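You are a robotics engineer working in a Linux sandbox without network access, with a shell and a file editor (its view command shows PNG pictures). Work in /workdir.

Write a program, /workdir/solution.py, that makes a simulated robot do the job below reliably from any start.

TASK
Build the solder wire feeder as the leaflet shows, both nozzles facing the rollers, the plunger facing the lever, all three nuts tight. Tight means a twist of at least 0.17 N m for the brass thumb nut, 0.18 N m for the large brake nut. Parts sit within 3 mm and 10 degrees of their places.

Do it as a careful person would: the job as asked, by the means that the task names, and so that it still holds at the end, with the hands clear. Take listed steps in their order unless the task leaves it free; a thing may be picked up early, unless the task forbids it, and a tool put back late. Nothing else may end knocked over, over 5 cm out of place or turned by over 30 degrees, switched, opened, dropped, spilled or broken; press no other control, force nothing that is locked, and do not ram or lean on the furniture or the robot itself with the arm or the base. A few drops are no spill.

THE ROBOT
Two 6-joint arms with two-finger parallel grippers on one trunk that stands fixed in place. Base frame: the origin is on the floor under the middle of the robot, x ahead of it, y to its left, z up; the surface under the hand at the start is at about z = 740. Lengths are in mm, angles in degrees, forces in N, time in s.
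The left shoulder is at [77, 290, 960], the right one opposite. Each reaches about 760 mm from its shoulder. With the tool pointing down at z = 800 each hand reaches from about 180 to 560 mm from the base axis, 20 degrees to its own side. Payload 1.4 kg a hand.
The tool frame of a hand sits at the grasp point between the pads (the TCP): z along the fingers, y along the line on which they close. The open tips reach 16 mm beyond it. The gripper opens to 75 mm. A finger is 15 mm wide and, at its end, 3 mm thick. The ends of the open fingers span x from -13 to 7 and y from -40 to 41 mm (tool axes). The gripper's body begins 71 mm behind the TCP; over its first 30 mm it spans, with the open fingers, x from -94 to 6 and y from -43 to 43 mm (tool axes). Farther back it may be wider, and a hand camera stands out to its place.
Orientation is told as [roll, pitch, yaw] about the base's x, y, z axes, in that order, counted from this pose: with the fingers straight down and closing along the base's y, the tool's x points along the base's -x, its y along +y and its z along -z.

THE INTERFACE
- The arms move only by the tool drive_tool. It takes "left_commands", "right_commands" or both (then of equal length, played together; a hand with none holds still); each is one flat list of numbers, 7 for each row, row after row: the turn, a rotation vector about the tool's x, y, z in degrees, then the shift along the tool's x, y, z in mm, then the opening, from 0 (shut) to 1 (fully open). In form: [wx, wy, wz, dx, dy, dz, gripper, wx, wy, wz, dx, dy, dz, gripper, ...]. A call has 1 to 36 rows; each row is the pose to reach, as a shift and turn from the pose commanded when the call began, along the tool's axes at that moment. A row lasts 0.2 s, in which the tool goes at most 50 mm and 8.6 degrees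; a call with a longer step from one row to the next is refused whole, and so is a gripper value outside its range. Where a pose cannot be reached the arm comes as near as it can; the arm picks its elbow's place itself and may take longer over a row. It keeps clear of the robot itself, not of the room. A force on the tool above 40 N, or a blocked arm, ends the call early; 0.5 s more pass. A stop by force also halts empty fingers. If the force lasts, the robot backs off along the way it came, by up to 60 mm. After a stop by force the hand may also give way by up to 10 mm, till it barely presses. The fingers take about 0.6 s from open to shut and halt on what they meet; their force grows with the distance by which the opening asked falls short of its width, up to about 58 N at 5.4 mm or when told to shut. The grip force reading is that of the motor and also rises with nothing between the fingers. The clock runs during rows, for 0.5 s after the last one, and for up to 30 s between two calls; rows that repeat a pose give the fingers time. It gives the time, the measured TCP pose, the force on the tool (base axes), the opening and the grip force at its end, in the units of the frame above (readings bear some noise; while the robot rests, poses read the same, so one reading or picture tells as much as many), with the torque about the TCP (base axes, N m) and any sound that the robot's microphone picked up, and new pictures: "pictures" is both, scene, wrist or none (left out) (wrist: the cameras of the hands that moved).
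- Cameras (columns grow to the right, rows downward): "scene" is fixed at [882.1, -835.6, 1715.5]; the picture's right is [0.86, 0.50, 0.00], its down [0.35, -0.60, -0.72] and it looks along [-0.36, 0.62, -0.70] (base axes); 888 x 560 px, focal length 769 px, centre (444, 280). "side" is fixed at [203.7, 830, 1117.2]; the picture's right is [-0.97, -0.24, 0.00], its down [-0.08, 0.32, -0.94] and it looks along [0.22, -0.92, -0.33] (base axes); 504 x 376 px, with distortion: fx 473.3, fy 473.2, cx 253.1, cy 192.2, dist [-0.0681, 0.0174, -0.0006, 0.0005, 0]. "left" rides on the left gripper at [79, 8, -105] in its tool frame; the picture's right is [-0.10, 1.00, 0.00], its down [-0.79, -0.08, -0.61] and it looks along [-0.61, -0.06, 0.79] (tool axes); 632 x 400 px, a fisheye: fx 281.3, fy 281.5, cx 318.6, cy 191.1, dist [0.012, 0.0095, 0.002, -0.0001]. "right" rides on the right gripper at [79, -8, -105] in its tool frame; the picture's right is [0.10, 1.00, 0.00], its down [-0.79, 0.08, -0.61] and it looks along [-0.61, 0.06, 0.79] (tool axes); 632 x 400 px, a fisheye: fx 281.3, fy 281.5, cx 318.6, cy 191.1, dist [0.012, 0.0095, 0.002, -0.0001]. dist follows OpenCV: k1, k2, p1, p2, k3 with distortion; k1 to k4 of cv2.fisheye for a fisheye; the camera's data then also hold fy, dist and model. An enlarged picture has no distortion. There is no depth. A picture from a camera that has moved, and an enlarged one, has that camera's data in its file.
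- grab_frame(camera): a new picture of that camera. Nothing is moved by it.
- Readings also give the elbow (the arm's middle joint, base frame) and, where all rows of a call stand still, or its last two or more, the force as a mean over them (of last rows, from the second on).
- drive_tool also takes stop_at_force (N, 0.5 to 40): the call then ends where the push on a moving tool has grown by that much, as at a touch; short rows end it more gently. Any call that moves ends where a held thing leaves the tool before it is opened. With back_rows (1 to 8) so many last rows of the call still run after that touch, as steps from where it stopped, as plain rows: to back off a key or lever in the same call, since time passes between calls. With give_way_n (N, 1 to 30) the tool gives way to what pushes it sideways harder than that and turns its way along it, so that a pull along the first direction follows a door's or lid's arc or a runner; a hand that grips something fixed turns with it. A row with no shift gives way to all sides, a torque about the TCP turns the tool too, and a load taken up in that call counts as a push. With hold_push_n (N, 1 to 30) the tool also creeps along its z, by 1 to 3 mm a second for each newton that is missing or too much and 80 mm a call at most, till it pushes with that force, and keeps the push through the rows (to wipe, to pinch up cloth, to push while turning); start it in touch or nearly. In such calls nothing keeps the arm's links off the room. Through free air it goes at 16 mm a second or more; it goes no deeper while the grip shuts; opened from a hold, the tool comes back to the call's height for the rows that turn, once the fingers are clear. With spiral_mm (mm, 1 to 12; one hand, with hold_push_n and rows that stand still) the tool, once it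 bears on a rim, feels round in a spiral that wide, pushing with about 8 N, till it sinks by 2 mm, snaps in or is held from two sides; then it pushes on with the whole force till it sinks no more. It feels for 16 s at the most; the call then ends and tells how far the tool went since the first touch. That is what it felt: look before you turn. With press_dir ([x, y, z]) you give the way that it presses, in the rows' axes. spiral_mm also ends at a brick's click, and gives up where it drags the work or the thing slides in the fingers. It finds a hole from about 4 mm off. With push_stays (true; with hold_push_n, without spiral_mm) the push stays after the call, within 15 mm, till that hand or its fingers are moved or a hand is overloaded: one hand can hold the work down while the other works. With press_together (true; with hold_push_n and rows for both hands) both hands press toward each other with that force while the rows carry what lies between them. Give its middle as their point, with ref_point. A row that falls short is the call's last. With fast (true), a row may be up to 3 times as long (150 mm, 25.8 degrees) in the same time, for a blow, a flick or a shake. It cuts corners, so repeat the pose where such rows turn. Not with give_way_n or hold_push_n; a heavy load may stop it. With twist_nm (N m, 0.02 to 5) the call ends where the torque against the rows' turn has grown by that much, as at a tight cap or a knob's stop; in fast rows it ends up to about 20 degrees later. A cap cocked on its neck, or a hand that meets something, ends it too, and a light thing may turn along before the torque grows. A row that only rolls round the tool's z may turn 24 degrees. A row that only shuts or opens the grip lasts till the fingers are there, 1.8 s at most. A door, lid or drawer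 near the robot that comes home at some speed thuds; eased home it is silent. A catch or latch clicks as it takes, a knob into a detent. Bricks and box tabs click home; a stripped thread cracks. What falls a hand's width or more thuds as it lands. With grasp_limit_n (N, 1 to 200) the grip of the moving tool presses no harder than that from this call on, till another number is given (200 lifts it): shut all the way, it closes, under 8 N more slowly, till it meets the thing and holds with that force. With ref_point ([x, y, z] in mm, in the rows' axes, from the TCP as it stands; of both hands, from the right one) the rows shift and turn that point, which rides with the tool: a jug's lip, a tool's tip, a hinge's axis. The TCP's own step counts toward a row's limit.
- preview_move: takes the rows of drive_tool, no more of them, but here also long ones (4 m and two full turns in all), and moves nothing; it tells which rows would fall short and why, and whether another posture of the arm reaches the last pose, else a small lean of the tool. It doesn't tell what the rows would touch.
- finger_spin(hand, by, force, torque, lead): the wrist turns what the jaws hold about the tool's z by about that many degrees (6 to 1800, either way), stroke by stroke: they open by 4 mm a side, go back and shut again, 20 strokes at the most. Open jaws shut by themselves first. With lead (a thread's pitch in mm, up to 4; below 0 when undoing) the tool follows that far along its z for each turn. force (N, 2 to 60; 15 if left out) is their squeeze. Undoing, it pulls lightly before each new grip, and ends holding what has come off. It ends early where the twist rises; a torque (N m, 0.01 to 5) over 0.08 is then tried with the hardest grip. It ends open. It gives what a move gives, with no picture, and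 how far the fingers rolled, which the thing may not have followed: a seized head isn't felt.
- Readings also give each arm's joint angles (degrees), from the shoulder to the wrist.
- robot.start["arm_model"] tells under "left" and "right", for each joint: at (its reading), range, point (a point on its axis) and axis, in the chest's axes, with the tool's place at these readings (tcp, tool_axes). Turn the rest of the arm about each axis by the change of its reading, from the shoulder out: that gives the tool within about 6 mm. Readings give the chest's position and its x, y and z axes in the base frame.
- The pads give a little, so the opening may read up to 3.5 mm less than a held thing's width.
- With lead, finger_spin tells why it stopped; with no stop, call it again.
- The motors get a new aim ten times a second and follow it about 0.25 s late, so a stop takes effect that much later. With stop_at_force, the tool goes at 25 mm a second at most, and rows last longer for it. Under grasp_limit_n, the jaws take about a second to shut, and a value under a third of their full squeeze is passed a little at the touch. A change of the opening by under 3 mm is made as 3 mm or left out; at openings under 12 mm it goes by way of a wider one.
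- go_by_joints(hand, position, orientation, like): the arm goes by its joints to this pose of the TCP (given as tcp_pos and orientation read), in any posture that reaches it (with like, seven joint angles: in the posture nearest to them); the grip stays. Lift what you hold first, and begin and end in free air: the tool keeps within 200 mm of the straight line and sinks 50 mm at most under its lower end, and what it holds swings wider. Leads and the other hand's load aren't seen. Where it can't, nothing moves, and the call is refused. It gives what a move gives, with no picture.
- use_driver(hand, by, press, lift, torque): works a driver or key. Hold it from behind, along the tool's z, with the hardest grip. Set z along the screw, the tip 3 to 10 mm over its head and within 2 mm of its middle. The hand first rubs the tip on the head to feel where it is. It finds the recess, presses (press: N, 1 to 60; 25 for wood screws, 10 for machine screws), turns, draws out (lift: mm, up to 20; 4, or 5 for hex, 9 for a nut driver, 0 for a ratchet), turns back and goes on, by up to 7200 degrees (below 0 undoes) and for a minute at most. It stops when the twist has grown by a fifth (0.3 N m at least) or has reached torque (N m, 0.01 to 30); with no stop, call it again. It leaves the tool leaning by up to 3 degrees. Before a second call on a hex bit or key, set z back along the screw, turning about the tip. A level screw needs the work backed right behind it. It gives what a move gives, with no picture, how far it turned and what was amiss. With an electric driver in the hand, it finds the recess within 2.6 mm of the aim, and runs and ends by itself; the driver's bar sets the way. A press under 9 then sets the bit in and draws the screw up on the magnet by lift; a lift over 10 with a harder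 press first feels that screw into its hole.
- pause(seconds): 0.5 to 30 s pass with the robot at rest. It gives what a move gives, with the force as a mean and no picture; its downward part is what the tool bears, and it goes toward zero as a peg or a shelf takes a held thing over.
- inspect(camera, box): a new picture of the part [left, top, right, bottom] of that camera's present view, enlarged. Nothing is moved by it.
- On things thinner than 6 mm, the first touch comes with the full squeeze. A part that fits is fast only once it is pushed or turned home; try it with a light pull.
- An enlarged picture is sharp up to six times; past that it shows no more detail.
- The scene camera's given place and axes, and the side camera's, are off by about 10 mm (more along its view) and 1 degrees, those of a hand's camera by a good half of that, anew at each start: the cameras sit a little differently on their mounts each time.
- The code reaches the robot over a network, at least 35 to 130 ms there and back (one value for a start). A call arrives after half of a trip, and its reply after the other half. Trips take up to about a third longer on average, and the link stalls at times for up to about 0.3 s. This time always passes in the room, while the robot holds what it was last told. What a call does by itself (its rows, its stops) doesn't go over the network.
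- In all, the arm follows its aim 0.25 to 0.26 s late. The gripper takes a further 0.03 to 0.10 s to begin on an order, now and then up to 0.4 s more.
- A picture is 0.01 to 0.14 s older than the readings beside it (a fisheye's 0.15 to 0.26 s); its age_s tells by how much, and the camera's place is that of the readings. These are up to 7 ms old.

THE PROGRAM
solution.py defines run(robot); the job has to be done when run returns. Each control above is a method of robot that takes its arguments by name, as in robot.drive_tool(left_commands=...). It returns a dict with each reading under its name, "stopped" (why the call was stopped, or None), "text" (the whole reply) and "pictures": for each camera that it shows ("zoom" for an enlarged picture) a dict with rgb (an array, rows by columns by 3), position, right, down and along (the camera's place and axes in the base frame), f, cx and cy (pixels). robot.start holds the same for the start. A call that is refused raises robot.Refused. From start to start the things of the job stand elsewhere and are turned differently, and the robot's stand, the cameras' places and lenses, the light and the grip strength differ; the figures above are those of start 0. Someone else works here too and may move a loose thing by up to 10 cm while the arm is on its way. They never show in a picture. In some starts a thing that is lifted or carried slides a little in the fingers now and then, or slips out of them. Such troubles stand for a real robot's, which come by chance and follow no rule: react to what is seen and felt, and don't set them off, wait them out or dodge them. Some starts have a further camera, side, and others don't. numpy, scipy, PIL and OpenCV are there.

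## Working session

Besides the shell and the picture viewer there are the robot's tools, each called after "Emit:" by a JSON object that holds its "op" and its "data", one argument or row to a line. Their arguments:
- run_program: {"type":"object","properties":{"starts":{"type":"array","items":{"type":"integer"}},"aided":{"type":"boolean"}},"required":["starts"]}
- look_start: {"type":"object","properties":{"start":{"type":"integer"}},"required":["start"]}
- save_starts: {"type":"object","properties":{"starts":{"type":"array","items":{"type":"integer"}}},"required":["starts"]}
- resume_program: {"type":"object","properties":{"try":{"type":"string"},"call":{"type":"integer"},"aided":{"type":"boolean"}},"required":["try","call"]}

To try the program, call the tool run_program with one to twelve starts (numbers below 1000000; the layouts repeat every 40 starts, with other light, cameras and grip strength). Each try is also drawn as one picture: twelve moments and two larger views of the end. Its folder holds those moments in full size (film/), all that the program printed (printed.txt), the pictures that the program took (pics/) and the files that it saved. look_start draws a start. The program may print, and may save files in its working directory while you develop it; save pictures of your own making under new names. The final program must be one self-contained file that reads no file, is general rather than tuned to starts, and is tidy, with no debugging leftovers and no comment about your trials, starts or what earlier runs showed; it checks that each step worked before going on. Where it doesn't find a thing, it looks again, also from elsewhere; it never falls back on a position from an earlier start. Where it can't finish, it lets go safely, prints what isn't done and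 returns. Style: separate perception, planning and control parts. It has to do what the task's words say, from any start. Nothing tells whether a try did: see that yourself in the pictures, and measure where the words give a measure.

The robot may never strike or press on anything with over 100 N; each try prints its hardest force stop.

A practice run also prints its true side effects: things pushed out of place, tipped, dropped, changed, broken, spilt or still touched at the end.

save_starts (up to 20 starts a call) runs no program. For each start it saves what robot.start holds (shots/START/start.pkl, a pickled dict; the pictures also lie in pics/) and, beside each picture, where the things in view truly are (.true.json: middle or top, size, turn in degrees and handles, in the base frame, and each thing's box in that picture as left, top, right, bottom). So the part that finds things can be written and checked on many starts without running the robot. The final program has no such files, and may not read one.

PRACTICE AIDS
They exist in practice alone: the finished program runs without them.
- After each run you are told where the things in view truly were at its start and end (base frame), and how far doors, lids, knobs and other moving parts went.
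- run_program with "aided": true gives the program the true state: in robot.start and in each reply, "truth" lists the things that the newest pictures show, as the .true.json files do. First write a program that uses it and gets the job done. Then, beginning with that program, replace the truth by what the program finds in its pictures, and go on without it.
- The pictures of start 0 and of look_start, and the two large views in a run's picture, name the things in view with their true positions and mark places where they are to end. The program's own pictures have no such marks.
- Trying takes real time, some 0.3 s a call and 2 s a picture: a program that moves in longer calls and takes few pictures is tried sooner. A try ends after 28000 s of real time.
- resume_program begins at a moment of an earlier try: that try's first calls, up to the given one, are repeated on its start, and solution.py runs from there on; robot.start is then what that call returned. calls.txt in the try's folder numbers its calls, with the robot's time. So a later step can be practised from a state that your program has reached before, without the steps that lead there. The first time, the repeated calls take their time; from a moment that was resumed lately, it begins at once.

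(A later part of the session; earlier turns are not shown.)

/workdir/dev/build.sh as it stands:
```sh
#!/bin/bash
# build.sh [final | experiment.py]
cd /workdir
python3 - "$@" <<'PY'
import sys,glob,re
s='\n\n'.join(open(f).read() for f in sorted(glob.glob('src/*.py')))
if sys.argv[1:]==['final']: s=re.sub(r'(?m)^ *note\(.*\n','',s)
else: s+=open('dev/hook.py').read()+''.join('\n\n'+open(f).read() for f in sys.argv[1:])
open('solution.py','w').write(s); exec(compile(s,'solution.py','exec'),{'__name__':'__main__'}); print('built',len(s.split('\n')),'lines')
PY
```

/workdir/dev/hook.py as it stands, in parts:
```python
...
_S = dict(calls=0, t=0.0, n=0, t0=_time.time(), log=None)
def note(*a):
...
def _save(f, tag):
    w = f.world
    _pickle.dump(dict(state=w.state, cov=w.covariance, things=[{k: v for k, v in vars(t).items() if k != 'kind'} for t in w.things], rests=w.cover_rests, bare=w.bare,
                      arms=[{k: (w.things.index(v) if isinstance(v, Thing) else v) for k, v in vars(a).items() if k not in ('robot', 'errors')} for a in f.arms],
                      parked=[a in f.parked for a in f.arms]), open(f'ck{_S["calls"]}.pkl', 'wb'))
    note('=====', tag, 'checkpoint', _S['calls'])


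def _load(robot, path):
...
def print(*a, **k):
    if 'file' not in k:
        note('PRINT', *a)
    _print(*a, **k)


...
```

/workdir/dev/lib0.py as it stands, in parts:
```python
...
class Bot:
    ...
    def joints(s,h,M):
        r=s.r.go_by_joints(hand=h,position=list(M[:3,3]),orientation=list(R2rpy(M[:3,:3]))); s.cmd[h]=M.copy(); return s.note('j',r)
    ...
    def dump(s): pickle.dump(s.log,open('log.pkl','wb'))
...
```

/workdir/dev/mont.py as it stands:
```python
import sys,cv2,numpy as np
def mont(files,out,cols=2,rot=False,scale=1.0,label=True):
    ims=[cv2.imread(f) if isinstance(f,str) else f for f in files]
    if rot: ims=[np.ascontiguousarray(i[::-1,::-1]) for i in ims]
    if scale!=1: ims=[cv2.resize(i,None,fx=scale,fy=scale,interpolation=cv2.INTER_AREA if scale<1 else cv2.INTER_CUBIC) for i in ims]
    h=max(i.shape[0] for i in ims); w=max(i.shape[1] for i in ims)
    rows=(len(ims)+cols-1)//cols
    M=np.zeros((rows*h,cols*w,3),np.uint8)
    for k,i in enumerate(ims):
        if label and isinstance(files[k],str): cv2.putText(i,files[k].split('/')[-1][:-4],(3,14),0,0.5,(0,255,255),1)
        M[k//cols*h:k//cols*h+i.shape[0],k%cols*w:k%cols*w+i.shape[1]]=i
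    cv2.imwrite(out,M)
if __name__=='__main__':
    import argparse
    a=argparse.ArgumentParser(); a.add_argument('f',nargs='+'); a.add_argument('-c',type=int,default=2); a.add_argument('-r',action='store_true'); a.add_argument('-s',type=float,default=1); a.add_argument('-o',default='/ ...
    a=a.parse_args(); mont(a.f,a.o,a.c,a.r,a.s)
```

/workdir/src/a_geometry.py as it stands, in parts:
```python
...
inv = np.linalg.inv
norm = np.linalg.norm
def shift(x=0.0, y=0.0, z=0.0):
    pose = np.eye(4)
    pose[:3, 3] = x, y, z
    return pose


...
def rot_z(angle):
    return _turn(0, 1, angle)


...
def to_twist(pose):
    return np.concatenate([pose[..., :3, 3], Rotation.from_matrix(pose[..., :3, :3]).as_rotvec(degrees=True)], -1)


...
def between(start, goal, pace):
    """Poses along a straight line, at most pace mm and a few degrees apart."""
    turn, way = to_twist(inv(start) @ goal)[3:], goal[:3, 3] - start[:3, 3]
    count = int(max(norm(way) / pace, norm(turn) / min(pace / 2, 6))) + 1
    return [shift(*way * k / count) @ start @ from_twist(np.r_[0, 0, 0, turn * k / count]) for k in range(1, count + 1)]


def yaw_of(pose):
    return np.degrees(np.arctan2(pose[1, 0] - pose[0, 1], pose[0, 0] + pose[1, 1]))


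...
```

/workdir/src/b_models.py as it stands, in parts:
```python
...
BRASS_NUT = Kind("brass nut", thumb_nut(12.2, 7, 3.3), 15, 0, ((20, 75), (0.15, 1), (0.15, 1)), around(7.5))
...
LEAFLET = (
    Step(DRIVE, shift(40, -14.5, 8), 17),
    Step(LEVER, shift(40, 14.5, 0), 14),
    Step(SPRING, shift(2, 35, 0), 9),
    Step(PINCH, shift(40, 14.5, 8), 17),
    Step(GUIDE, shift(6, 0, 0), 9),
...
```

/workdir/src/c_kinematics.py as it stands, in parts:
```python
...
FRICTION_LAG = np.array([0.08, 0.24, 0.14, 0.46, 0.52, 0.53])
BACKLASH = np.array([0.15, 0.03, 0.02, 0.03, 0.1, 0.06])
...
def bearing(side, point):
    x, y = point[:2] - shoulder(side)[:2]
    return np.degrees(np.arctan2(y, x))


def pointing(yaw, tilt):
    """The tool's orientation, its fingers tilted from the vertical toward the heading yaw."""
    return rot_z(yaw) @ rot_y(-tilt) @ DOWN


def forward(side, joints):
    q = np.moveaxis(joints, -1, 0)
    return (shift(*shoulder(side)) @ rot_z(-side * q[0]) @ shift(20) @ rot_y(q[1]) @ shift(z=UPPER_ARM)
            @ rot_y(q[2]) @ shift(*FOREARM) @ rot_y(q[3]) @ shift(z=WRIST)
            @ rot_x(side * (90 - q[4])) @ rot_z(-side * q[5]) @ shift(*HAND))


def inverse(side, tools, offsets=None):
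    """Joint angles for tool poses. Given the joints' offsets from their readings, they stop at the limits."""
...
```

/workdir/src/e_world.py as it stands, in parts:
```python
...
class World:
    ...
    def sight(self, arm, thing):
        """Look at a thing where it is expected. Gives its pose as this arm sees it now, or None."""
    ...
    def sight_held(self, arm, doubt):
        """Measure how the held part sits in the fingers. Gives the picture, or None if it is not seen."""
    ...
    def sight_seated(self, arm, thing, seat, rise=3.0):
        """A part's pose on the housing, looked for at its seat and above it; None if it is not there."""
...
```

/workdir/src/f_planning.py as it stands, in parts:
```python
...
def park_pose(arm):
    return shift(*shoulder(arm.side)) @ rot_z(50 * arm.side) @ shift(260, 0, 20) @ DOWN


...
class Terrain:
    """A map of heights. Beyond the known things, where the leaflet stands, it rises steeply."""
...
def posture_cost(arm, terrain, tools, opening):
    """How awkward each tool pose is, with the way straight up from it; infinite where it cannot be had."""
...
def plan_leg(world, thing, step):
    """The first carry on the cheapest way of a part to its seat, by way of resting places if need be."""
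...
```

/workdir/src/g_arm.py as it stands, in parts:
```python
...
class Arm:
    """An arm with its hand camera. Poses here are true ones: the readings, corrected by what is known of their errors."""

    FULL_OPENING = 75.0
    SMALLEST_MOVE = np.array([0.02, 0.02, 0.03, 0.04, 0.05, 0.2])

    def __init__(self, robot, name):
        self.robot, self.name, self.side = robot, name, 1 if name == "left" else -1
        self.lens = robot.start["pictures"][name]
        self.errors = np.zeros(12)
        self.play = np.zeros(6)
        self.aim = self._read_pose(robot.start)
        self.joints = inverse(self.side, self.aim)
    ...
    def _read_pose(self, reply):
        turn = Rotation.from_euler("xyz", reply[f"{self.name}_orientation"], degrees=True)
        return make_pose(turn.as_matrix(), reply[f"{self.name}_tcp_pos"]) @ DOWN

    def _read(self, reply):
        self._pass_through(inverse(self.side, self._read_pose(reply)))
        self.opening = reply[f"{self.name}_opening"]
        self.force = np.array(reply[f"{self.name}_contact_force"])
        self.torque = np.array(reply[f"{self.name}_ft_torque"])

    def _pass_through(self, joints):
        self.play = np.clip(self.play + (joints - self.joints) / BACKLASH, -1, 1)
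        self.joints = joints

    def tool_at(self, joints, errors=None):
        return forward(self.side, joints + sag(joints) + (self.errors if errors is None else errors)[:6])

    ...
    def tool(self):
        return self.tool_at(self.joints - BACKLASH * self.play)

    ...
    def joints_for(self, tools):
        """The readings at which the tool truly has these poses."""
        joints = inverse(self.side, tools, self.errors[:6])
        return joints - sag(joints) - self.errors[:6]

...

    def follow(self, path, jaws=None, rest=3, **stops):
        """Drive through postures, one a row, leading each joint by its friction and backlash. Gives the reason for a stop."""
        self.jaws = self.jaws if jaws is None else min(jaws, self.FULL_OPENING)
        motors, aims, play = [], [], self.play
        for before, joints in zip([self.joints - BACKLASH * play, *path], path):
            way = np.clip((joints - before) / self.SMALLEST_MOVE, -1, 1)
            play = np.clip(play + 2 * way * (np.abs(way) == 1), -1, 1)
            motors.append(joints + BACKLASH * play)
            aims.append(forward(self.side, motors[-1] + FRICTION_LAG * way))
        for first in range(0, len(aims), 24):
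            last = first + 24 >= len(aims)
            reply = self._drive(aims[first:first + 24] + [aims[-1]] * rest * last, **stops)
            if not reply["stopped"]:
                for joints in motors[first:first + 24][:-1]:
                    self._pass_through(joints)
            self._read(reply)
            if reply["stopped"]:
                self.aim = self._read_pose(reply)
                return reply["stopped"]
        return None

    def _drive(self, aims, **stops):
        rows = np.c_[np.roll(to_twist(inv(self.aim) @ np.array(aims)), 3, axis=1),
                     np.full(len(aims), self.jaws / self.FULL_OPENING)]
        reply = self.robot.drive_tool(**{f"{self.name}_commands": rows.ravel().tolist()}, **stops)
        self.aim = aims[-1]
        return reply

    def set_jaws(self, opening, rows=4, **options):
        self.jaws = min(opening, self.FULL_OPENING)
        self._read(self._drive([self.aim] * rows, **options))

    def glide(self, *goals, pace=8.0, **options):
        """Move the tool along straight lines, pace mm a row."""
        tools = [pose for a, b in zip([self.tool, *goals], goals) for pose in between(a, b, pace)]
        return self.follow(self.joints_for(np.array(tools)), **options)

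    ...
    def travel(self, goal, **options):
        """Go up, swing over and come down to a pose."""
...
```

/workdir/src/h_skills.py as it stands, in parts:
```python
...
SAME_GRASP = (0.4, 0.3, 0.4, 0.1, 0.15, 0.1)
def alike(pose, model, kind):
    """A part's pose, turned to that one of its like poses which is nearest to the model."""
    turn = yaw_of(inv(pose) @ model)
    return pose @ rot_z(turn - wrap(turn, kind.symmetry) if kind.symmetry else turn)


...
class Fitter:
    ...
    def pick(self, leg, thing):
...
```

View /workdir/dev/m.png

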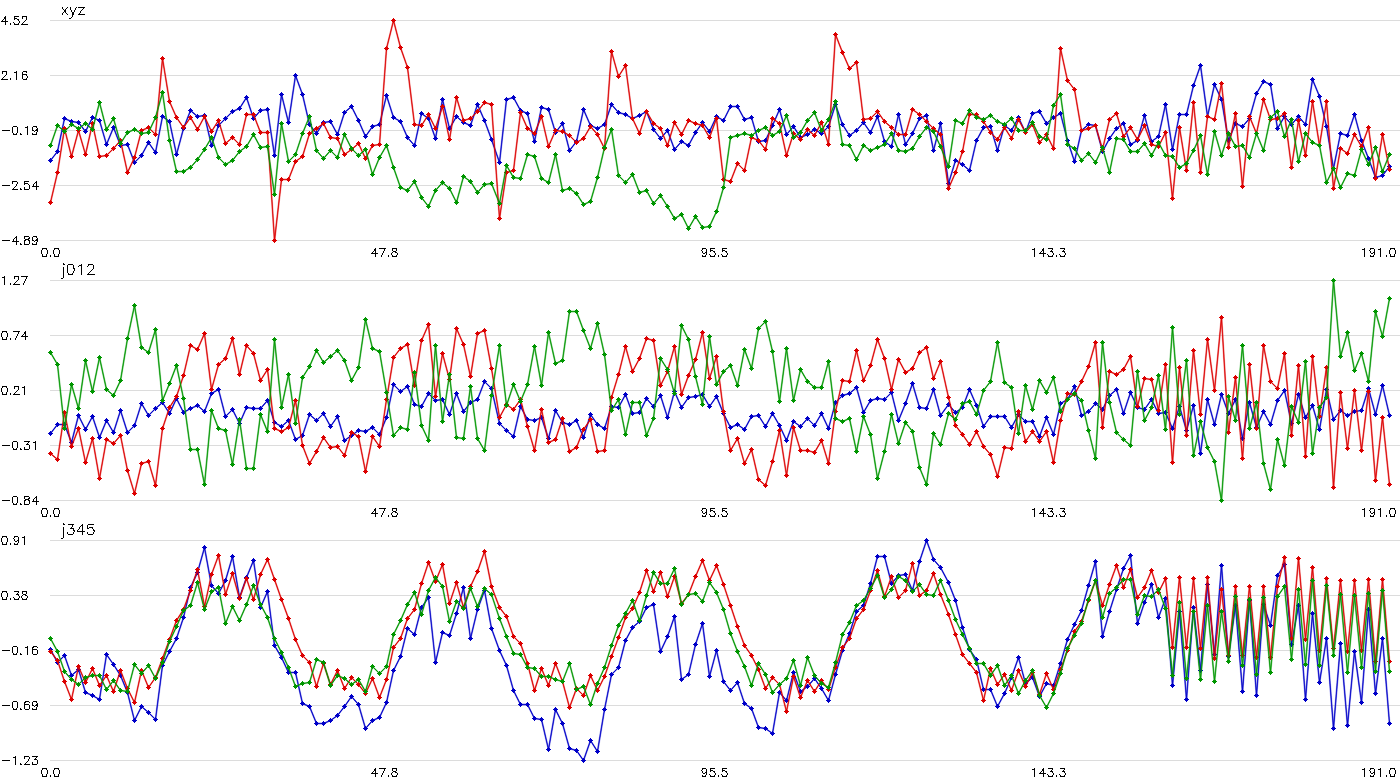

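```bash
cd /workdir/dev; cat > a.py <<'EOF'
from common import *
out=pickle.load(open(f'/workdir/runs/016_start0/out.pkl','rb'))
Q=np.array([o[3] for o in out]); C=np.array([o[2] for o in out])
P=forward(-1,Q); W=forward(-1,C)
for i in list(range(4,16))+list(range(22,32))+list(range(102,112))+list(range(160,192)):
    print(i,out[i][0],Q[i]-Q[i-1],'|',Q[i]-C[i],'|',P[i,:3,3]-W[i,:3,3], (Q[i]-C[i])[1:4].sum().round(2))
EOF
python3 a.py
```

```text
4 one [ 0.66  0.68 -0.73  0.25  0.53  0.16] | [-0.03 -0.15  0.04 -0.35 -0.31 -0.49] | [0.82 1.19 0.8 ] -0.46
5 one [ 0.26  0.17 -0.05 -0.02  0.04  0.26] | [-0.17 -0.48  0.49 -0.57 -0.47 -0.43] | [0.41 0.2  1.02] -0.56
6 one [ 0.53  0.73 -0.79  0.17  0.34  0.22] | [-0.04 -0.25  0.2  -0.6  -0.33 -0.4 ] | [1.03 1.51 0.76] -0.65
7 one [ 0.2   0.12 -0.18  0.16  0.03  0.2 ] | [-0.24 -0.64  0.52 -0.63 -0.5  -0.4 ] | [0.88 0.12 1.9 ] -0.75
8 one [ 0.56  0.87 -0.8   0.64  0.29  0.06] | [-0.08 -0.26  0.22 -0.2  -0.41 -0.54] | [-0.15  0.14  0.76] -0.24
9 one [ 0.29  0.46 -0.56  0.1   0.04  0.28] | [-0.19 -0.3   0.16 -0.3  -0.56 -0.46] | [0.56 0.47 1.24] -0.43
10 one [ 0.61  0.58 -0.36  0.09  0.41  0.11] | [ 0.01 -0.22  0.31 -0.4  -0.36 -0.55] | [-0.21  0.8   0.13] -0.32
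11 one [ 0.19  0.17 -0.1   0.04  0.02  0.19] | [-0.2  -0.56  0.71 -0.57 -0.53 -0.56] | [-0.16 -0.56  0.63] -0.41
12 one [ 0.47  0.28 -0.19 -0.08  0.07  0.46] | [-0.13 -0.78  1.02 -0.84 -0.67 -0.3 ] | [-0.97  0.09  0.74] -0.6
13 one [ 0.61  0.78 -0.9   0.34  0.51  0.11] | [ 0.08 -0.49  0.62 -0.7  -0.36 -0.39] | [-0.66  1.25  0.56] -0.57
14 one [ 0.28  0.53 -0.56  0.14  0.03  0.28] | [-0.04 -0.47  0.57 -0.76 -0.52 -0.31] | [-0.12  1.41  0.6 ] -0.66
15 one [ 0.47  0.27 -0.27  0.13  0.3   0.07] | [ 0.03 -0.7   0.8  -0.83 -0.42 -0.43] | [-0.55  1.08  1.25] -0.74
22 one [-0.46 -0.35  0.17  0.04 -0.56 -0.46] | [ 0.01  0.75 -0.69  0.84  0.27  0.24] | [-0.25 -1.06 -1.94] 0.9
23 one [-0.22 -1.04  1.21 -0.57  0.11 -0.03] | [0.18 0.21 0.02 0.47 0.58 0.42] | [-1.52 -1.68 -1.4 ] 0.7
24 one [-0.37 -0.26  0.32 -0.27 -0.02 -0.17] | [ 0.22  0.45 -0.16  0.4   0.77  0.45] | [-0.67 -1.19 -2.24] 0.7
25 one [-0.65 -0.44  0.48 -0.08 -0.58 -0.55] | [-0.04  0.52 -0.17  0.52  0.39  0.1 ] | [-0.39 -2.2  -2.58] 0.87
26 one [-0.34 -0.31  0.17  0.04 -0.   -0.04] | [ 0.02  0.71 -0.5   0.76  0.58  0.27] | [-0.08 -1.91 -2.4 ] 0.96
27 one [-0.53 -0.85  0.93 -0.6  -0.44 -0.33] | [-0.11  0.36 -0.07  0.36  0.34  0.13] | [ 0.06 -2.21 -2.01] 0.65
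28 one [-0.24 -0.22  0.03 -0.01 -0.   -0.04] | [ 0.05  0.64 -0.54  0.55  0.54  0.29] | [ 0.52 -0.91 -1.8 ] 0.65
29 one [-0.42 -0.58  0.5  -0.03 -0.4  -0.02] | [ 0.03  0.56 -0.54  0.72  0.34  0.48] | [-0.39 -0.91 -1.28] 0.74
30 one [-0.39 -0.75  1.01 -0.66  0.04 -0.39] | [ 0.04  0.31 -0.03  0.26  0.58  0.28] | [-0.07 -1.7  -1.85] 0.54
31 one [-0.33 -0.4   0.34 -0.05 -0.05 -0.32] | [ 0.11  0.41 -0.19  0.41  0.73  0.16] | [-0.02 -1.69 -1.8 ] 0.63
102 joints [ 0.29  0.44 -0.43  0.2   0.01  0.09] | [-0.14 -0.71  0.87 -0.92 -0.53 -0.4 ] | [0.03 0.41 0.86] -0.75
103 joints [ 0.53  0.74 -0.78  0.15  0.3   0.03] | [-0.01 -0.47  0.58 -0.96 -0.43 -0.57] | [0.68 1.72 0.5 ] -0.85
104 joints [ 0.28  0.79 -0.98  0.6   0.14  0.28] | [-0.13 -0.18  0.11 -0.57 -0.49 -0.49] | [1.35 1.54 0.66] -0.64
105 joints [ 0.26  0.07  0.01  0.12 -0.06  0.26] | [-0.27 -0.61  0.62 -0.64 -0.76 -0.44] | [0.26 0.17 1.34] -0.64
106 joints [ 0.58  0.97 -1.01  0.47  0.54  0.38] | [-0.09 -0.14  0.11 -0.38 -0.41 -0.26] | [0.59 1.1  0.43] -0.41
107 joints [ 0.36  0.27 -0.2   0.02 -0.01 -0.04] | [-0.13 -0.37  0.41 -0.56 -0.62 -0.5 ] | [0.14 0.84 0.63] -0.51
108 joints [ 0.47  0.5  -0.62  0.25  0.36  0.47] | [-0.06 -0.37  0.3  -0.51 -0.46 -0.23] | [0.23 1.29 1.14] -0.59
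109 joints [ 0.33  0.49 -0.56  0.27  0.1   0.03] | [-0.13 -0.38  0.24 -0.44 -0.56 -0.4 ] | [0.44 1.05 1.46] -0.58
110 joints [ 0.52  0.61 -0.5   0.11  0.31  0.12] | [-0.01 -0.27  0.23 -0.53 -0.45 -0.48] | [0.28 1.61 0.7 ] -0.56
111 joints [ 0.25  0.27 -0.25  0.08  0.12  0.15] | [-0.16 -0.5   0.49 -0.64 -0.54 -0.52] | [0.55 0.68 1.15] -0.65
160 big [ 1.44  1.06 -1.02 -0.04  0.12  0.14] | [-0.16 -0.48  0.81 -0.5  -0.13 -0.41] | [-0.34 -1.71 -0.41] -0.16
161 big [-1.38 -1.09  1.17 -0.08 -0.11 -0.08] | [ 0.06  0.43 -0.02  0.22  0.55  0.31] | [-0.22 -1.49 -2.7 ] 0.63
162 big [ 1.36  1.34 -1.48 -0.06  0.11  0.06] | [-0.18 -0.23  0.5  -0.64 -0.14 -0.43] | [ 1.16 -0.51 -0.71] -0.36
163 big [-1.36 -1.19  1.09  0.09 -0.13 -0.15] | [ 0.07  0.59 -0.41  0.26  0.54  0.22] | [ 0.98 -0.39 -2.  ] 0.43
164 big [ 1.14  1.39 -1.68  0.19  0.12  0.14] | [-0.4  -0.02 -0.09 -0.36 -0.14 -0.45] | [ 3.26 -0.61  0.49] -0.46
165 big [-1.08 -1.29  1.75  0.03 -0.12 -0.08] | [ 0.12  0.7  -0.34  0.48  0.55  0.28] | [-0.32 -0.99 -3.  ] 0.83
166 big [ 1.36  1.51 -2.14  0.13  0.01  0.06] | [-0.12  0.21 -0.48 -0.2  -0.24 -0.47] | [2.46 1.69 0.69] -0.47
167 big [-1.31 -1.3   1.63  0.06 -0.12 -0.11] | [ 0.17  0.91 -0.84  0.67  0.44  0.22] | [ 0.38  0.41 -2.2 ] 0.73
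168 big [ 1.42  0.9  -1.01 -0.09  0.15  0.31] | [-0.01 -0.19  0.15 -0.22 -0.21 -0.27] | [0.06 0.49 0.59] -0.26
169 big [-1.47 -1.48  1.78 -0.3  -0.13 -0.17] | [ 0.12  0.33 -0.07  0.28  0.46  0.37] | [-0.62 -0.89 -1.8 ] 0.53
170 big [ 1.23  1.23 -1.28 -0.04  0.12  0.13] | [-0.25 -0.44  0.64 -0.56 -0.21 -0.3 ] | [ 0.66 -1.21  0.09] -0.36
171 big [-1.26 -1.09  1.2   0.09 -0.13 -0.16] | [ 0.09  0.46 -0.15  0.33  0.46  0.34] | [-0.42 -0.99 -2.3 ] 0.63
172 big [ 1.37  1.38 -1.76 -0.13  0.11  0.07] | [-0.14 -0.15  0.09 -0.6  -0.23 -0.39] | [2.06 1.09 0.59] -0.66
173 big [-1.45 -1.21  1.42  0.08 -0.11 -0.05] | [ 0.01  0.64 -0.49  0.28  0.46  0.36] | [ 1.18 -0.29 -2.  ] 0.43
174 big [ 1.47  1.65 -2.25  0.6   0.11  0.07] | [-0.12  0.29 -0.74  0.09 -0.23 -0.37] | [2.46 1.69 1.29] -0.36
175 big [-1.36 -2.07  2.48 -0.32 -0.11 -0.06] | [ 0.12  0.22 -0.26  0.57  0.46  0.37] | [-0.82 -1.09 -0.3 ] 0.53
176 big [-1.51 -1.66  1.75 -0.69 -0.52 -0.7 ] | [ 0.21  0.56 -0.51  0.68  0.74  0.47] | [-0.36 -0.83 -1.37] 0.73
177 big [ 1.28  1.22 -1.44  0.02  0.01  0.08] | [-0.11 -0.22  0.05 -0.1  -0.05 -0.25] | [ 0.78 -0.39  1.2 ] -0.27
178 big [-1.32 -1.33  1.85 -0.42 -0.02 -0.11] | [ 0.17  0.45 -0.09  0.28  0.73  0.43] | [-0.36 -1.13 -2.47] 0.63
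179 big [ 1.37  1.13 -1.42 -0.11  0.01  0.07] | [-0.05 -0.42  0.49 -0.63 -0.06 -0.3 ] | [0.78 0.11 0.6 ] -0.57
180 big [-1.48 -1.04  1.12  0.03 -0.1   0.02] | [ 0.06  0.53 -0.4   0.19  0.65  0.52] | [ 1.24 -0.33 -1.67] 0.33
181 big [ 1.37  1.42 -1.56  0.14 -0.01 -0.03] | [-0.17 -0.04  0.04 -0.47 -0.16 -0.31] | [1.98 0.51 0.1 ] -0.47
182 big [-1.22 -1.53  2.1  -0.37 -0.1  -0.02] | [ 0.21  0.43  0.14 -0.04  0.54  0.47] | [-0.76 -0.33 -3.37] 0.53
183 big [ 1.32  0.85 -0.87 -0.08  0.12  0.12] | [-0.07 -0.72  1.27 -0.92 -0.14 -0.21] | [-1.12 -1.29 -0.9 ] -0.37
184 big [-1.51 -1.09  1.27  0.02 -0.14 -0.21] | [ 0.02  0.19  0.54 -0.09  0.52  0.38] | [-1.06 -2.33 -3.57] 0.63
185 big [ 1.55  1.47 -1.77  0.01  0.11  0.05] | [-0.03 -0.35  0.76 -0.89 -0.17 -0.37] | [ 0.28  0.21 -1.1 ] -0.47
186 big [-1.56 -1.45  1.63 -0.09 -0.11 -0.05] | [ 0.01  0.21  0.4  -0.17  0.52  0.37] | [-0.26 -1.73 -3.07] 0.43
187 big [ 1.61  1.43 -1.84  0.31  0.12  0.1 ] | [ 0.02 -0.36  0.56 -0.66 -0.16 -0.32] | [ 0.08  0.51 -0.1 ] -0.47
188 big [-1.39 -1.44  1.74  0.1  -0.11 -0.09] | [0.23 0.2  0.3  0.24 0.53 0.39] | [-2.16 -1.43 -2.57] 0.73
189 big [ 1.35  1.15 -1.33 -0.02  0.01  0.05] | [-0.02 -0.66  0.97 -0.58 -0.27 -0.36] | [-1.52 -0.89 -0.  ] -0.27
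190 big [-1.32 -1.4   1.76 -0.26 -0.   -0.02] | [ 0.26 -0.05  0.73 -0.04  0.53  0.42] | [-2.86 -1.73 -2.87] 0.63
191 big [ 1.31  1.36 -1.63 -0.02  0.    0.01] | [-0.03 -0.7   1.1  -0.87 -0.27 -0.37] | [-1.02 -0.49 -0.3 ] -0.47
```

```bash
cd /workdir; cat > dev/x1.py <<'EOF'
def experiment(robot):
    arms=[Arm(robot,'left'),Arm(robot,'right')]
    arms[0].travel(park_pose(arms[0]),rest=0)
    a=arms[1]; out=[]
    rng=np.random.default_rng(int(robot.start['left_tcp_pos'][0]*10))
    for rep in range(8):
      for var in ((0,0,1),(.5,0,1),(.5,1,1),(.9,1,1),(.5,1,.6)):
        gain,freeze,lead=var
        p=np.array((rng.uniform(280,450),rng.uniform(-100,40),850))
        goal=shift(*p)@pointing(bearing(a.side,p)+rng.uniform(-30,30),10+10*(p[0]>400))
        a.glide(shift(z=25)@goal,goal,pace=30)
        S=dict(bias=np.zeros(6))
        def go(tag,goal,freeze):
            q0=a.joints.copy(); link=q0-BACKLASH*a.play
            want=a.joints_for(goal)-link
            if freeze:
                J=np.array([a.tool_at(link+.01*e)[:3,3]-a.tool[:3,3] for e in np.eye(6)]).T/.01
                fixed=(np.arange(6)>2)&(abs(want)<.6)
                want[:3]+=np.linalg.solve(J[:,:3],J@(want*fixed)); want[fixed]=0
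            way=np.clip(want/np.array([.04,.06,.1,.1,.1,.2]),-1,1)
            play=np.where(abs(way)==1,way,a.play)
            c=link+want+BACKLASH*play+FRICTION_LAG*way*lead+S['bias']
            r=a._drive([forward(a.side,c)]*3); a._read(r)
            slack=c-S['bias']-a.joints; dq=a.joints-q0
            exp=np.where(abs(dq)>.15,FRICTION_LAG*np.sign(dq),np.clip(slack,-FRICTION_LAG,FRICTION_LAG))
            S['bias']+=gain*(slack-exp)
            e=rot_z(-bearing(a.side,p))[:3,:3]@(a.tool-goal)[:3,3]
            out.append((var,tag,e,q0,c,a.joints.copy(),a.force.copy(),a.torque.copy(),want))
            return e
        for k in range(6):
            e=go(k,goal,freeze)
            if k>1 and norm(e[:2])<.6: break
        go('plunge',shift(z=-5)@goal,0)
    _pickle.dump(out,open('out.pkl','wb'))
EOF
dev/build.sh dev/x1.py
cat > dev/a.py <<'EOF'
from common import *
out=sum([pickle.load(open(f,'rb')) for f in sorted(glob.glob('/workdir/runs/017_start*/out.pkl'))],[])
for var in dict.fromkeys(o[0] for o in out):
    for name,sel in (('first',lambda t:t==0),('later',lambda t:t!='plunge' and t>0),('plunge',lambda t:t=='plunge')):
        E=np.array([o[2] for o in out if o[0]==var and sel(o[1])]); r=norm(E[:,:2],axis=1)
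        print(var,name,len(E),E.mean(0),E.std(0),'p.6 %.2f p1.3 %.2f'%((r<.6).mean(),(r<1.3).mean()))
EOF
```

```text
built 1497 lines
```

Emit:
{"op": "run_program", "data": {
  "starts": [0,1]
}}

```text
start 0: the program ran to its end; ended at 356 s after 253 calls; force stops 0; side effects: none; picture: runs/017_start0/film.png
truly, at the start (base frame, mm): feeder housing middle [373.0, -12.0, 787.0], turned 158.0 degrees; drive roller middle [333.0, -257.0, 751.0], turned -82.0 degrees; pinch lever middle [452.0, -276.0, 756.0], turned -82.0 degrees; pinch roller middle [341.0, -316.0, 751.0], turned -82.0 degrees; spring block middle [465.0, -390.0, 754.0], turned -82.0 degrees; wire guide middle [396.0, -253.0, 755.0], turned 8.0 degrees; wire guide middle [405.0, -322.0, 755.0], turned 8.0 degrees; spacer sleeve middle [349.0, -375.0, 757.0], turned -82.0 degrees; spacer sleeve middle [355.0, -420.0, 757.0], turned -82.0 degrees; amber roller cover middle [564.0, -52.0, 754.0], turned -94.0 degrees; brake disc middle [450.0, 274.0, 748.0], turned -81.0 degrees; small solder spool middle [538.0, 357.0, 760.0], turned -81.0 degrees; pressure collar middle [461.0, 205.0, 749.0], turned -81.0 degrees; brass thumb nut middle [551.0, 275.0, 751.0], turned 99.0 degrees; brass thumb nut middle [561.0, 216.0, 751.0], turned 99.0 degrees; large brake nut middle [439.0, 343.0, 751.0], turned 99.0 degrees
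truly, at the end (base frame, mm): feeder housing middle [371.0, -11.0, 787.0], turned 158.0 degrees; drive roller middle [333.0, -257.0, 751.0], turned -82.0 degrees; pinch lever middle [452.0, -276.0, 756.0], turned -82.0 degrees; pinch roller middle [341.0, -316.0, 751.0], turned -82.0 degrees; spring block middle [465.0, -390.0, 754.0], turned -82.0 degrees; wire guide middle [396.0, -253.0, 755.0], turned 8.0 degrees; wire guide middle [405.0, -322.0, 755.0], turned 8.0 degrees; spacer sleeve middle [349.0, -375.0, 757.0], turned -82.0 degrees; spacer sleeve middle [355.0, -420.0, 757.0], turned -82.0 degrees; amber roller cover middle [564.0, -52.0, 754.0], turned -94.0 degrees; brake disc middle [450.0, 274.0, 748.0], turned -81.0 degrees; small solder spool middle [538.0, 357.0, 760.0], turned -81.0 degrees; pressure collar middle [461.0, 205.0, 749.0], turned -81.0 degrees; brass thumb nut middle [551.0, 275.0, 751.0], turned 99.0 degrees; brass thumb nut middle [561.0, 216.0, 751.0], turned 99.0 degrees; large brake nut middle [439.0, 343.0, 751.0], turned 99.0 degrees

start 1: the program ran to its end; ended at 358 s after 250 calls; force stops 0; side effects: none; picture: runs/017_start1/film.png
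truly, at the start (base frame, mm): feeder housing middle [343.0, 85.0, 787.0], turned 169.0 degrees; drive roller middle [410.0, -190.0, 751.0], turned -60.0 degrees; pinch lever middle [528.0, -162.0, 756.0], turned -60.0 degrees; pinch roller middle [440.0, -242.0, 751.0], turned -60.0 degrees; spring block middle [584.0, -263.0, 754.0], turned -60.0 degrees; wire guide middle [468.0, -163.0, 755.0], turned 30.0 degrees; wire guide middle [502.0, -223.0, 755.0], turned 30.0 degrees; spacer sleeve middle [470.0, -294.0, 757.0], turned -60.0 degrees; spacer sleeve middle [493.0, -333.0, 757.0], turned -60.0 degrees; amber roller cover middle [595.0, 35.0, 754.0], turned -113.0 degrees; brake disc middle [499.0, 365.0, 748.0], turned -96.0 degrees; small solder spool middle [605.0, 423.0, 760.0], turned -96.0 degrees; pressure collar middle [491.0, 295.0, 749.0], turned -96.0 degrees; brass thumb nut middle [597.0, 340.0, 751.0], turned 84.0 degrees; brass thumb nut middle [590.0, 280.0, 751.0], turned 84.0 degrees; large brake nut middle [506.0, 435.0, 751.0], turned 84.0 degrees
truly, at the end (base frame, mm): feeder housing middle [343.0, 85.0, 787.0], turned 169.0 degrees; drive roller middle [410.0, -190.0, 751.0], turned -60.0 degrees; pinch lever middle [528.0, -162.0, 756.0], turned -60.0 degrees; pinch roller middle [440.0, -242.0, 751.0], turned -60.0 degrees; spring block middle [584.0, -263.0, 754.0], turned -60.0 degrees; wire guide middle [468.0, -163.0, 755.0], turned 30.0 degrees; wire guide middle [502.0, -223.0, 755.0], turned 30.0 degrees; spacer sleeve middle [470.0, -294.0, 757.0], turned -60.0 degrees; spacer sleeve middle [493.0, -333.0, 757.0], turned -60.0 degrees; amber roller cover middle [595.0, 35.0, 754.0], turned -113.0 degrees; brake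 disc middle [499.0, 365.0, 748.0], turned -96.0 degrees; small solder spool middle [605.0, 423.0, 760.0], turned -96.0 degrees; pressure collar middle [491.0, 295.0, 749.0], turned -96.0 degrees; brass thumb nut middle [597.0, 340.0, 751.0], turned 84.0 degrees; brass thumb nut middle [590.0, 280.0, 751.0], turned 84.0 degrees; large brake nut middle [506.0, 435.0, 751.0], turned 84.0 degrees
```

```bash
cd /workdir/dev; python3 a.py
```

```text
(0, 0, 1) first 16 [-0.18 -0.17 -0.56] [0.6  0.64 0.69] p.6 0.44 p1.3 0.81
(0, 0, 1) later 54 [-0.08 -0.25 -0.29] [0.91 0.46 0.76] p.6 0.30 p1.3 0.78
(0, 0, 1) plunge 16 [-0.84 -0.19 -0.49] [0.72 0.38 0.9 ] p.6 0.31 p1.3 0.62
(0.5, 0, 1) first 16 [-0.35 -0.2  -0.23] [0.93 0.53 0.68] p.6 0.25 p1.3 0.88
(0.5, 0, 1) later 50 [-0.1  -0.04 -0.08] [0.97 0.33 0.77] p.6 0.38 p1.3 0.84
(0.5, 0, 1) plunge 16 [-0.23 -0.13 -0.35] [0.75 0.35 1.4 ] p.6 0.56 p1.3 0.88
(0.5, 1, 1) first 16 [-0.21 -0.39 -0.24] [0.68 0.63 1.28] p.6 0.25 p1.3 0.81
(0.5, 1, 1) later 53 [-0.16 -0.1   0.  ] [1.32 0.35 0.94] p.6 0.30 p1.3 0.72
(0.5, 1, 1) plunge 16 [ 0.06  0.09 -0.21] [0.96 0.28 0.76] p.6 0.38 p1.3 0.88
(0.9, 1, 1) first 16 [ 0.15 -0.56  0.03] [0.99 0.64 0.85] p.6 0.38 p1.3 0.62
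(0.9, 1, 1) later 48 [-0.14  0.08 -0.  ] [1.49 0.33 1.2 ] p.6 0.42 p1.3 0.67
(0.9, 1, 1) plunge 16 [-0.29 -0.09 -0.65] [1.29 0.51 0.88] p.6 0.25 p1.3 0.62
(0.5, 1, 0.6) first 16 [-0.69 -0.25  0.07] [1.23 1.03 1.24] p.6 0.06 p1.3 0.44
(0.5, 1, 0.6) later 56 [-0.16 -0.13  0.03] [1.16 0.34 0.93] p.6 0.36 p1.3 0.73
(0.5, 1, 0.6) plunge 16 [-0.37 -0.15  0.5 ] [0.74 0.34 0.78] p.6 0.31 p1.3 0.94
```

```bash
cd /workdir; python3 - <<'EOF'
s=open('src/g_arm.py').read()
a=s.index('    def follow('); b=s.index('    def _drive(')
s=s[:a]+'''    def follow(self, path, jaws=None, rest=2, free=True, **options):
        """Drive through postures, one a row, leading each joint by its friction and backlash.

        free tells that the hand touches nothing on the way. Gives the reason for a stop, if there was one.
        """
        self.jaws = self.jaws if jaws is None else min(jaws, self.FULL_OPENING)
        motors, aims, play, links = [self.joints], [], self.play, self.joints - BACKLASH * self.play
        for joints in path:
            way = np.clip((joints - links) / self.SMALLEST_MOVE, -1, 1)
            play, links = np.where(np.abs(way) == 1, (way, joints), (play, links))
            motors.append(joints + BACKLASH * play)
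            aims.append(forward(self.side, motors[-1] + FRICTION_LAG * way))
        for first in range(0, len(aims), 32):
            line = [self.aim] + aims[first:first + 32]
            reply = self._drive(line[1:] + [aims[-1]] * rest * (first + 32 >= len(aims)), **options)
            if reply["stopped"]:
                self._read(reply)
                self.aim = nearest_on(line, self._read_pose(reply))
                return reply["stopped"]
            for joints in motors[first + 1:first + len(line) - 1]:
                self._pass_through(joints)
            self._read(reply)
        if free and rest:
            self._trim_aim(self.joints - motors[-4:][0])
        return None

    def _trim_aim(self, moved):
        """The motors' aim wanders; what friction does not explain of their lag is put down to that."""
        aimed = inverse(self.side, self.aim)
        lag = aimed - self.joints
        friction = np.where(np.abs(moved) > 0.15, FRICTION_LAG * np.sign(moved), np.clip(lag, -FRICTION_LAG, FRICTION_LAG))
        self.aim = forward(self.side, aimed - 0.45 * (lag - friction))

'''+s[b:]
s=s.replace("np.array([0.02, 0.02, 0.03, 0.04, 0.05, 0.2])","np.array([0.04, 0.06, 0.1, 0.1, 0.1, 0.2])")
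open('src/g_arm.py','w').write(s)
s=open('src/a_geometry.py').read()
s=s.replace('''def yaw_of(''','''def nearest_on(line, pose):
    """That pose on a line through several which is nearest to another."""
    poses = np.array([p for a, b in zip(line, line[1:]) for p in [a] + between(a, b, 0.5)])
    return poses[norm(to_twist(inv(pose) @ poses), axis=1).argmin()]


def yaw_of(''',1)
open('src/a_geometry.py','w').write(s)
EOF
cat > dev/x2.py <<'EOF'
def tq(arm):
    T=forward(arm.side,arm.joints)
    return np.array([arm.torque@T[:3,2], (arm.torque+np.cross(T[:3,0]*.04375,arm.force))@T[:3,2]])

def experiment(robot):
    f=_load(robot,'/workdir/runs/014_start0/ck444.pkl'); w=f.world
    step=LEAFLET[9]; thing=[p for p in w.parts if p.kind is BRASS_NUT][0]
    leg=plan_leg(w,thing,step); arm=leg.arm; note(leg)
    f.pick(leg,thing)
    yaws=np.arange(-170,171,10.)
    cost=posture_cost(arm,Terrain(w,thing),leg.end@rot_z(yaws)@leg.grip.tool,33); note(cost)
    lo=hi=17
    while lo>0 and np.isfinite(cost[lo-1]): lo-=1
    while hi<34 and np.isfinite(cost[hi+1]): hi+=1
    lo,hi=yaws[lo],yaws[hi]; note('range',lo,hi)
    leg.end=leg.end@rot_z(hi); span=hi-lo
    arm.travel(shift(z=step.entry+8)@leg.end@inv(arm.grasp))
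    for k in range(4):
        h=w.sight(arm,w.housing); w.sight_held(arm,SAME_GRASP)
        seat=alike(h@step.seat,arm.tool@arm.grasp,step.kind)
        err=lambda: to_twist(inv(seat)@arm.tool@arm.grasp)
        note('seen',err())
        for j in range(4):
            arm.glide(seat@shift(z=step.entry+3)@inv(arm.grasp)); note(' hover',err())
            if norm(err()[:2])<.7: break
        arm.glide(seat@shift(z=step.entry-5)@inv(arm.grasp),pace=10,free=False); note('plunge',err(),arm.force)
        if norm(err()[:2])<.7: break
        arm.glide(seat@shift(z=step.entry+6)@inv(arm.grasp))
    h=w.sight(arm,w.housing); w.sight_held(arm,SAME_GRASP)
    seat=alike(h@step.seat,arm.tool@arm.grasp,step.kind); note('seen',err())
    _save(f,'on the stud')
    z=err()[2]
    for n in range(3):
        for a0 in np.arange(0,span,40):
            A=np.arange(a0+8,min(a0+40,span)+.1,8)
            s=arm.follow(arm.joints_for(np.array([seat@shift(z=z-(2 if n==0 else .5)-a/360)@rot_z(-a)@inv(arm.grasp) for a in A])),free=False,rest=0)
            note('turn',A[-1],s,err()[:3],yaw_of(inv(seat)@arm.tool@arm.grasp),arm.force,tq(arm),arm.opening)
        z-=span/360
        arm.set_jaws(34); arm.held=None
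        seen=w.sight_seated(arm,thing,step.seat@shift(z=4),5); note('nut at',None if seen is None else to_twist(inv(step.seat)@seen))
        for a0 in np.arange(span,0,-40):
            A=np.arange(a0-8,max(a0-40,0)-.1,-8)
            s=arm.follow(arm.joints_for(np.array([seat@shift(z=z)@rot_z(-a)@inv(arm.grasp) for a in A])),rest=1)
            note('back',A[-1],s,err()[:3],yaw_of(inv(seat)@arm.tool@arm.grasp),arm.force,tq(arm))
        arm.set_jaws(0,5,grasp_limit_n=15); note('shut',arm.opening,_S['last'][arm.name+'_finger_force'])
    _save(f,'three strokes')
    r=robot.finger_spin(hand=arm.name,by=360,lead=1.0,torque=.25); arm._read(r); note(r['text'])
    seen=w.sight_seated(arm,thing,step.seat@shift(z=4),5); note('nut at',None if seen is None else to_twist(inv(step.seat)@seen))
EOF
dev/build.sh dev/x2.py
```

```text
built 1529 lines
```

Emit:
{"op": "resume_program", "data": {
  "try": "014_start0",
  "call": 444
}}

```text
start 0: the program ran to its end; ended at 691 s after 73 calls; force stops 0; side effects: wf nut1 is still touched; picture: runs/018_start0/film.png
truly, at the start (base frame, mm): feeder housing middle [373.0, -12.0, 787.0], turned 158.0 degrees; drive roller middle [333.0, -257.0, 751.0], turned -82.0 degrees; pinch lever middle [452.0, -276.0, 756.0], turned -82.0 degrees; pinch roller middle [341.0, -316.0, 751.0], turned -82.0 degrees; spring block middle [465.0, -390.0, 754.0], turned -82.0 degrees; wire guide middle [396.0, -253.0, 755.0], turned 8.0 degrees; wire guide middle [405.0, -322.0, 755.0], turned 8.0 degrees; spacer sleeve middle [349.0, -375.0, 757.0], turned -82.0 degrees; spacer sleeve middle [355.0, -420.0, 757.0], turned -82.0 degrees; amber roller cover middle [564.0, -52.0, 754.0], turned -94.0 degrees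; brake disc middle [450.0, 274.0, 748.0], turned -81.0 degrees; small solder spool middle [538.0, 357.0, 760.0], turned -81.0 degrees; pressure collar middle [461.0, 205.0, 749.0], turned -81.0 degrees; brass thumb nut middle [551.0, 275.0, 751.0], turned 99.0 degrees; brass thumb nut middle [561.0, 216.0, 751.0], turned 99.0 degrees; large brake nut middle [439.0, 343.0, 751.0], turned 99.0 degrees
truly, at the end (base frame, mm): feeder housing middle [373.0, -12.0, 787.0], turned 158.0 degrees; drive roller middle [341.0, 17.0, 789.0], turned -22.0 degrees; pinch lever middle [331.0, -10.0, 786.0], turned -21.0 degrees; pinch roller middle [331.0, -9.0, 789.0], turned -24.0 degrees; spring block middle [357.0, -46.0, 784.0], turned -22.0 degrees; wire guide middle [309.0, 14.0, 785.0], turned -22.0 degrees; wire guide middle [363.0, -8.0, 785.0], turned 158.0 degrees; spacer sleeve middle [268.0, 11.0, 787.0], turned -5.0 degrees; spacer sleeve middle [402.0, -4.0, 787.0], turned -24.0 degrees; amber roller cover middle [335.0, 3.0, 803.0], turned 158.0 degrees; brake disc middle [450.0, 274.0, 748.0], turned -81.0 degrees; small solder spool middle [538.0, 357.0, 760.0], turned -81.0 degrees; pressure collar middle [461.0, 205.0, 749.0], turned -81.0 degrees; brass thumb nut middle [551.0, 275.0, 751.0], turned 99.0 degrees; brass thumb nut middle [402.0, -4.0, 817.0], turned 26.0 degrees; large brake nut middle [439.0, 343.0, 751.0], turned 99.0 degrees
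```

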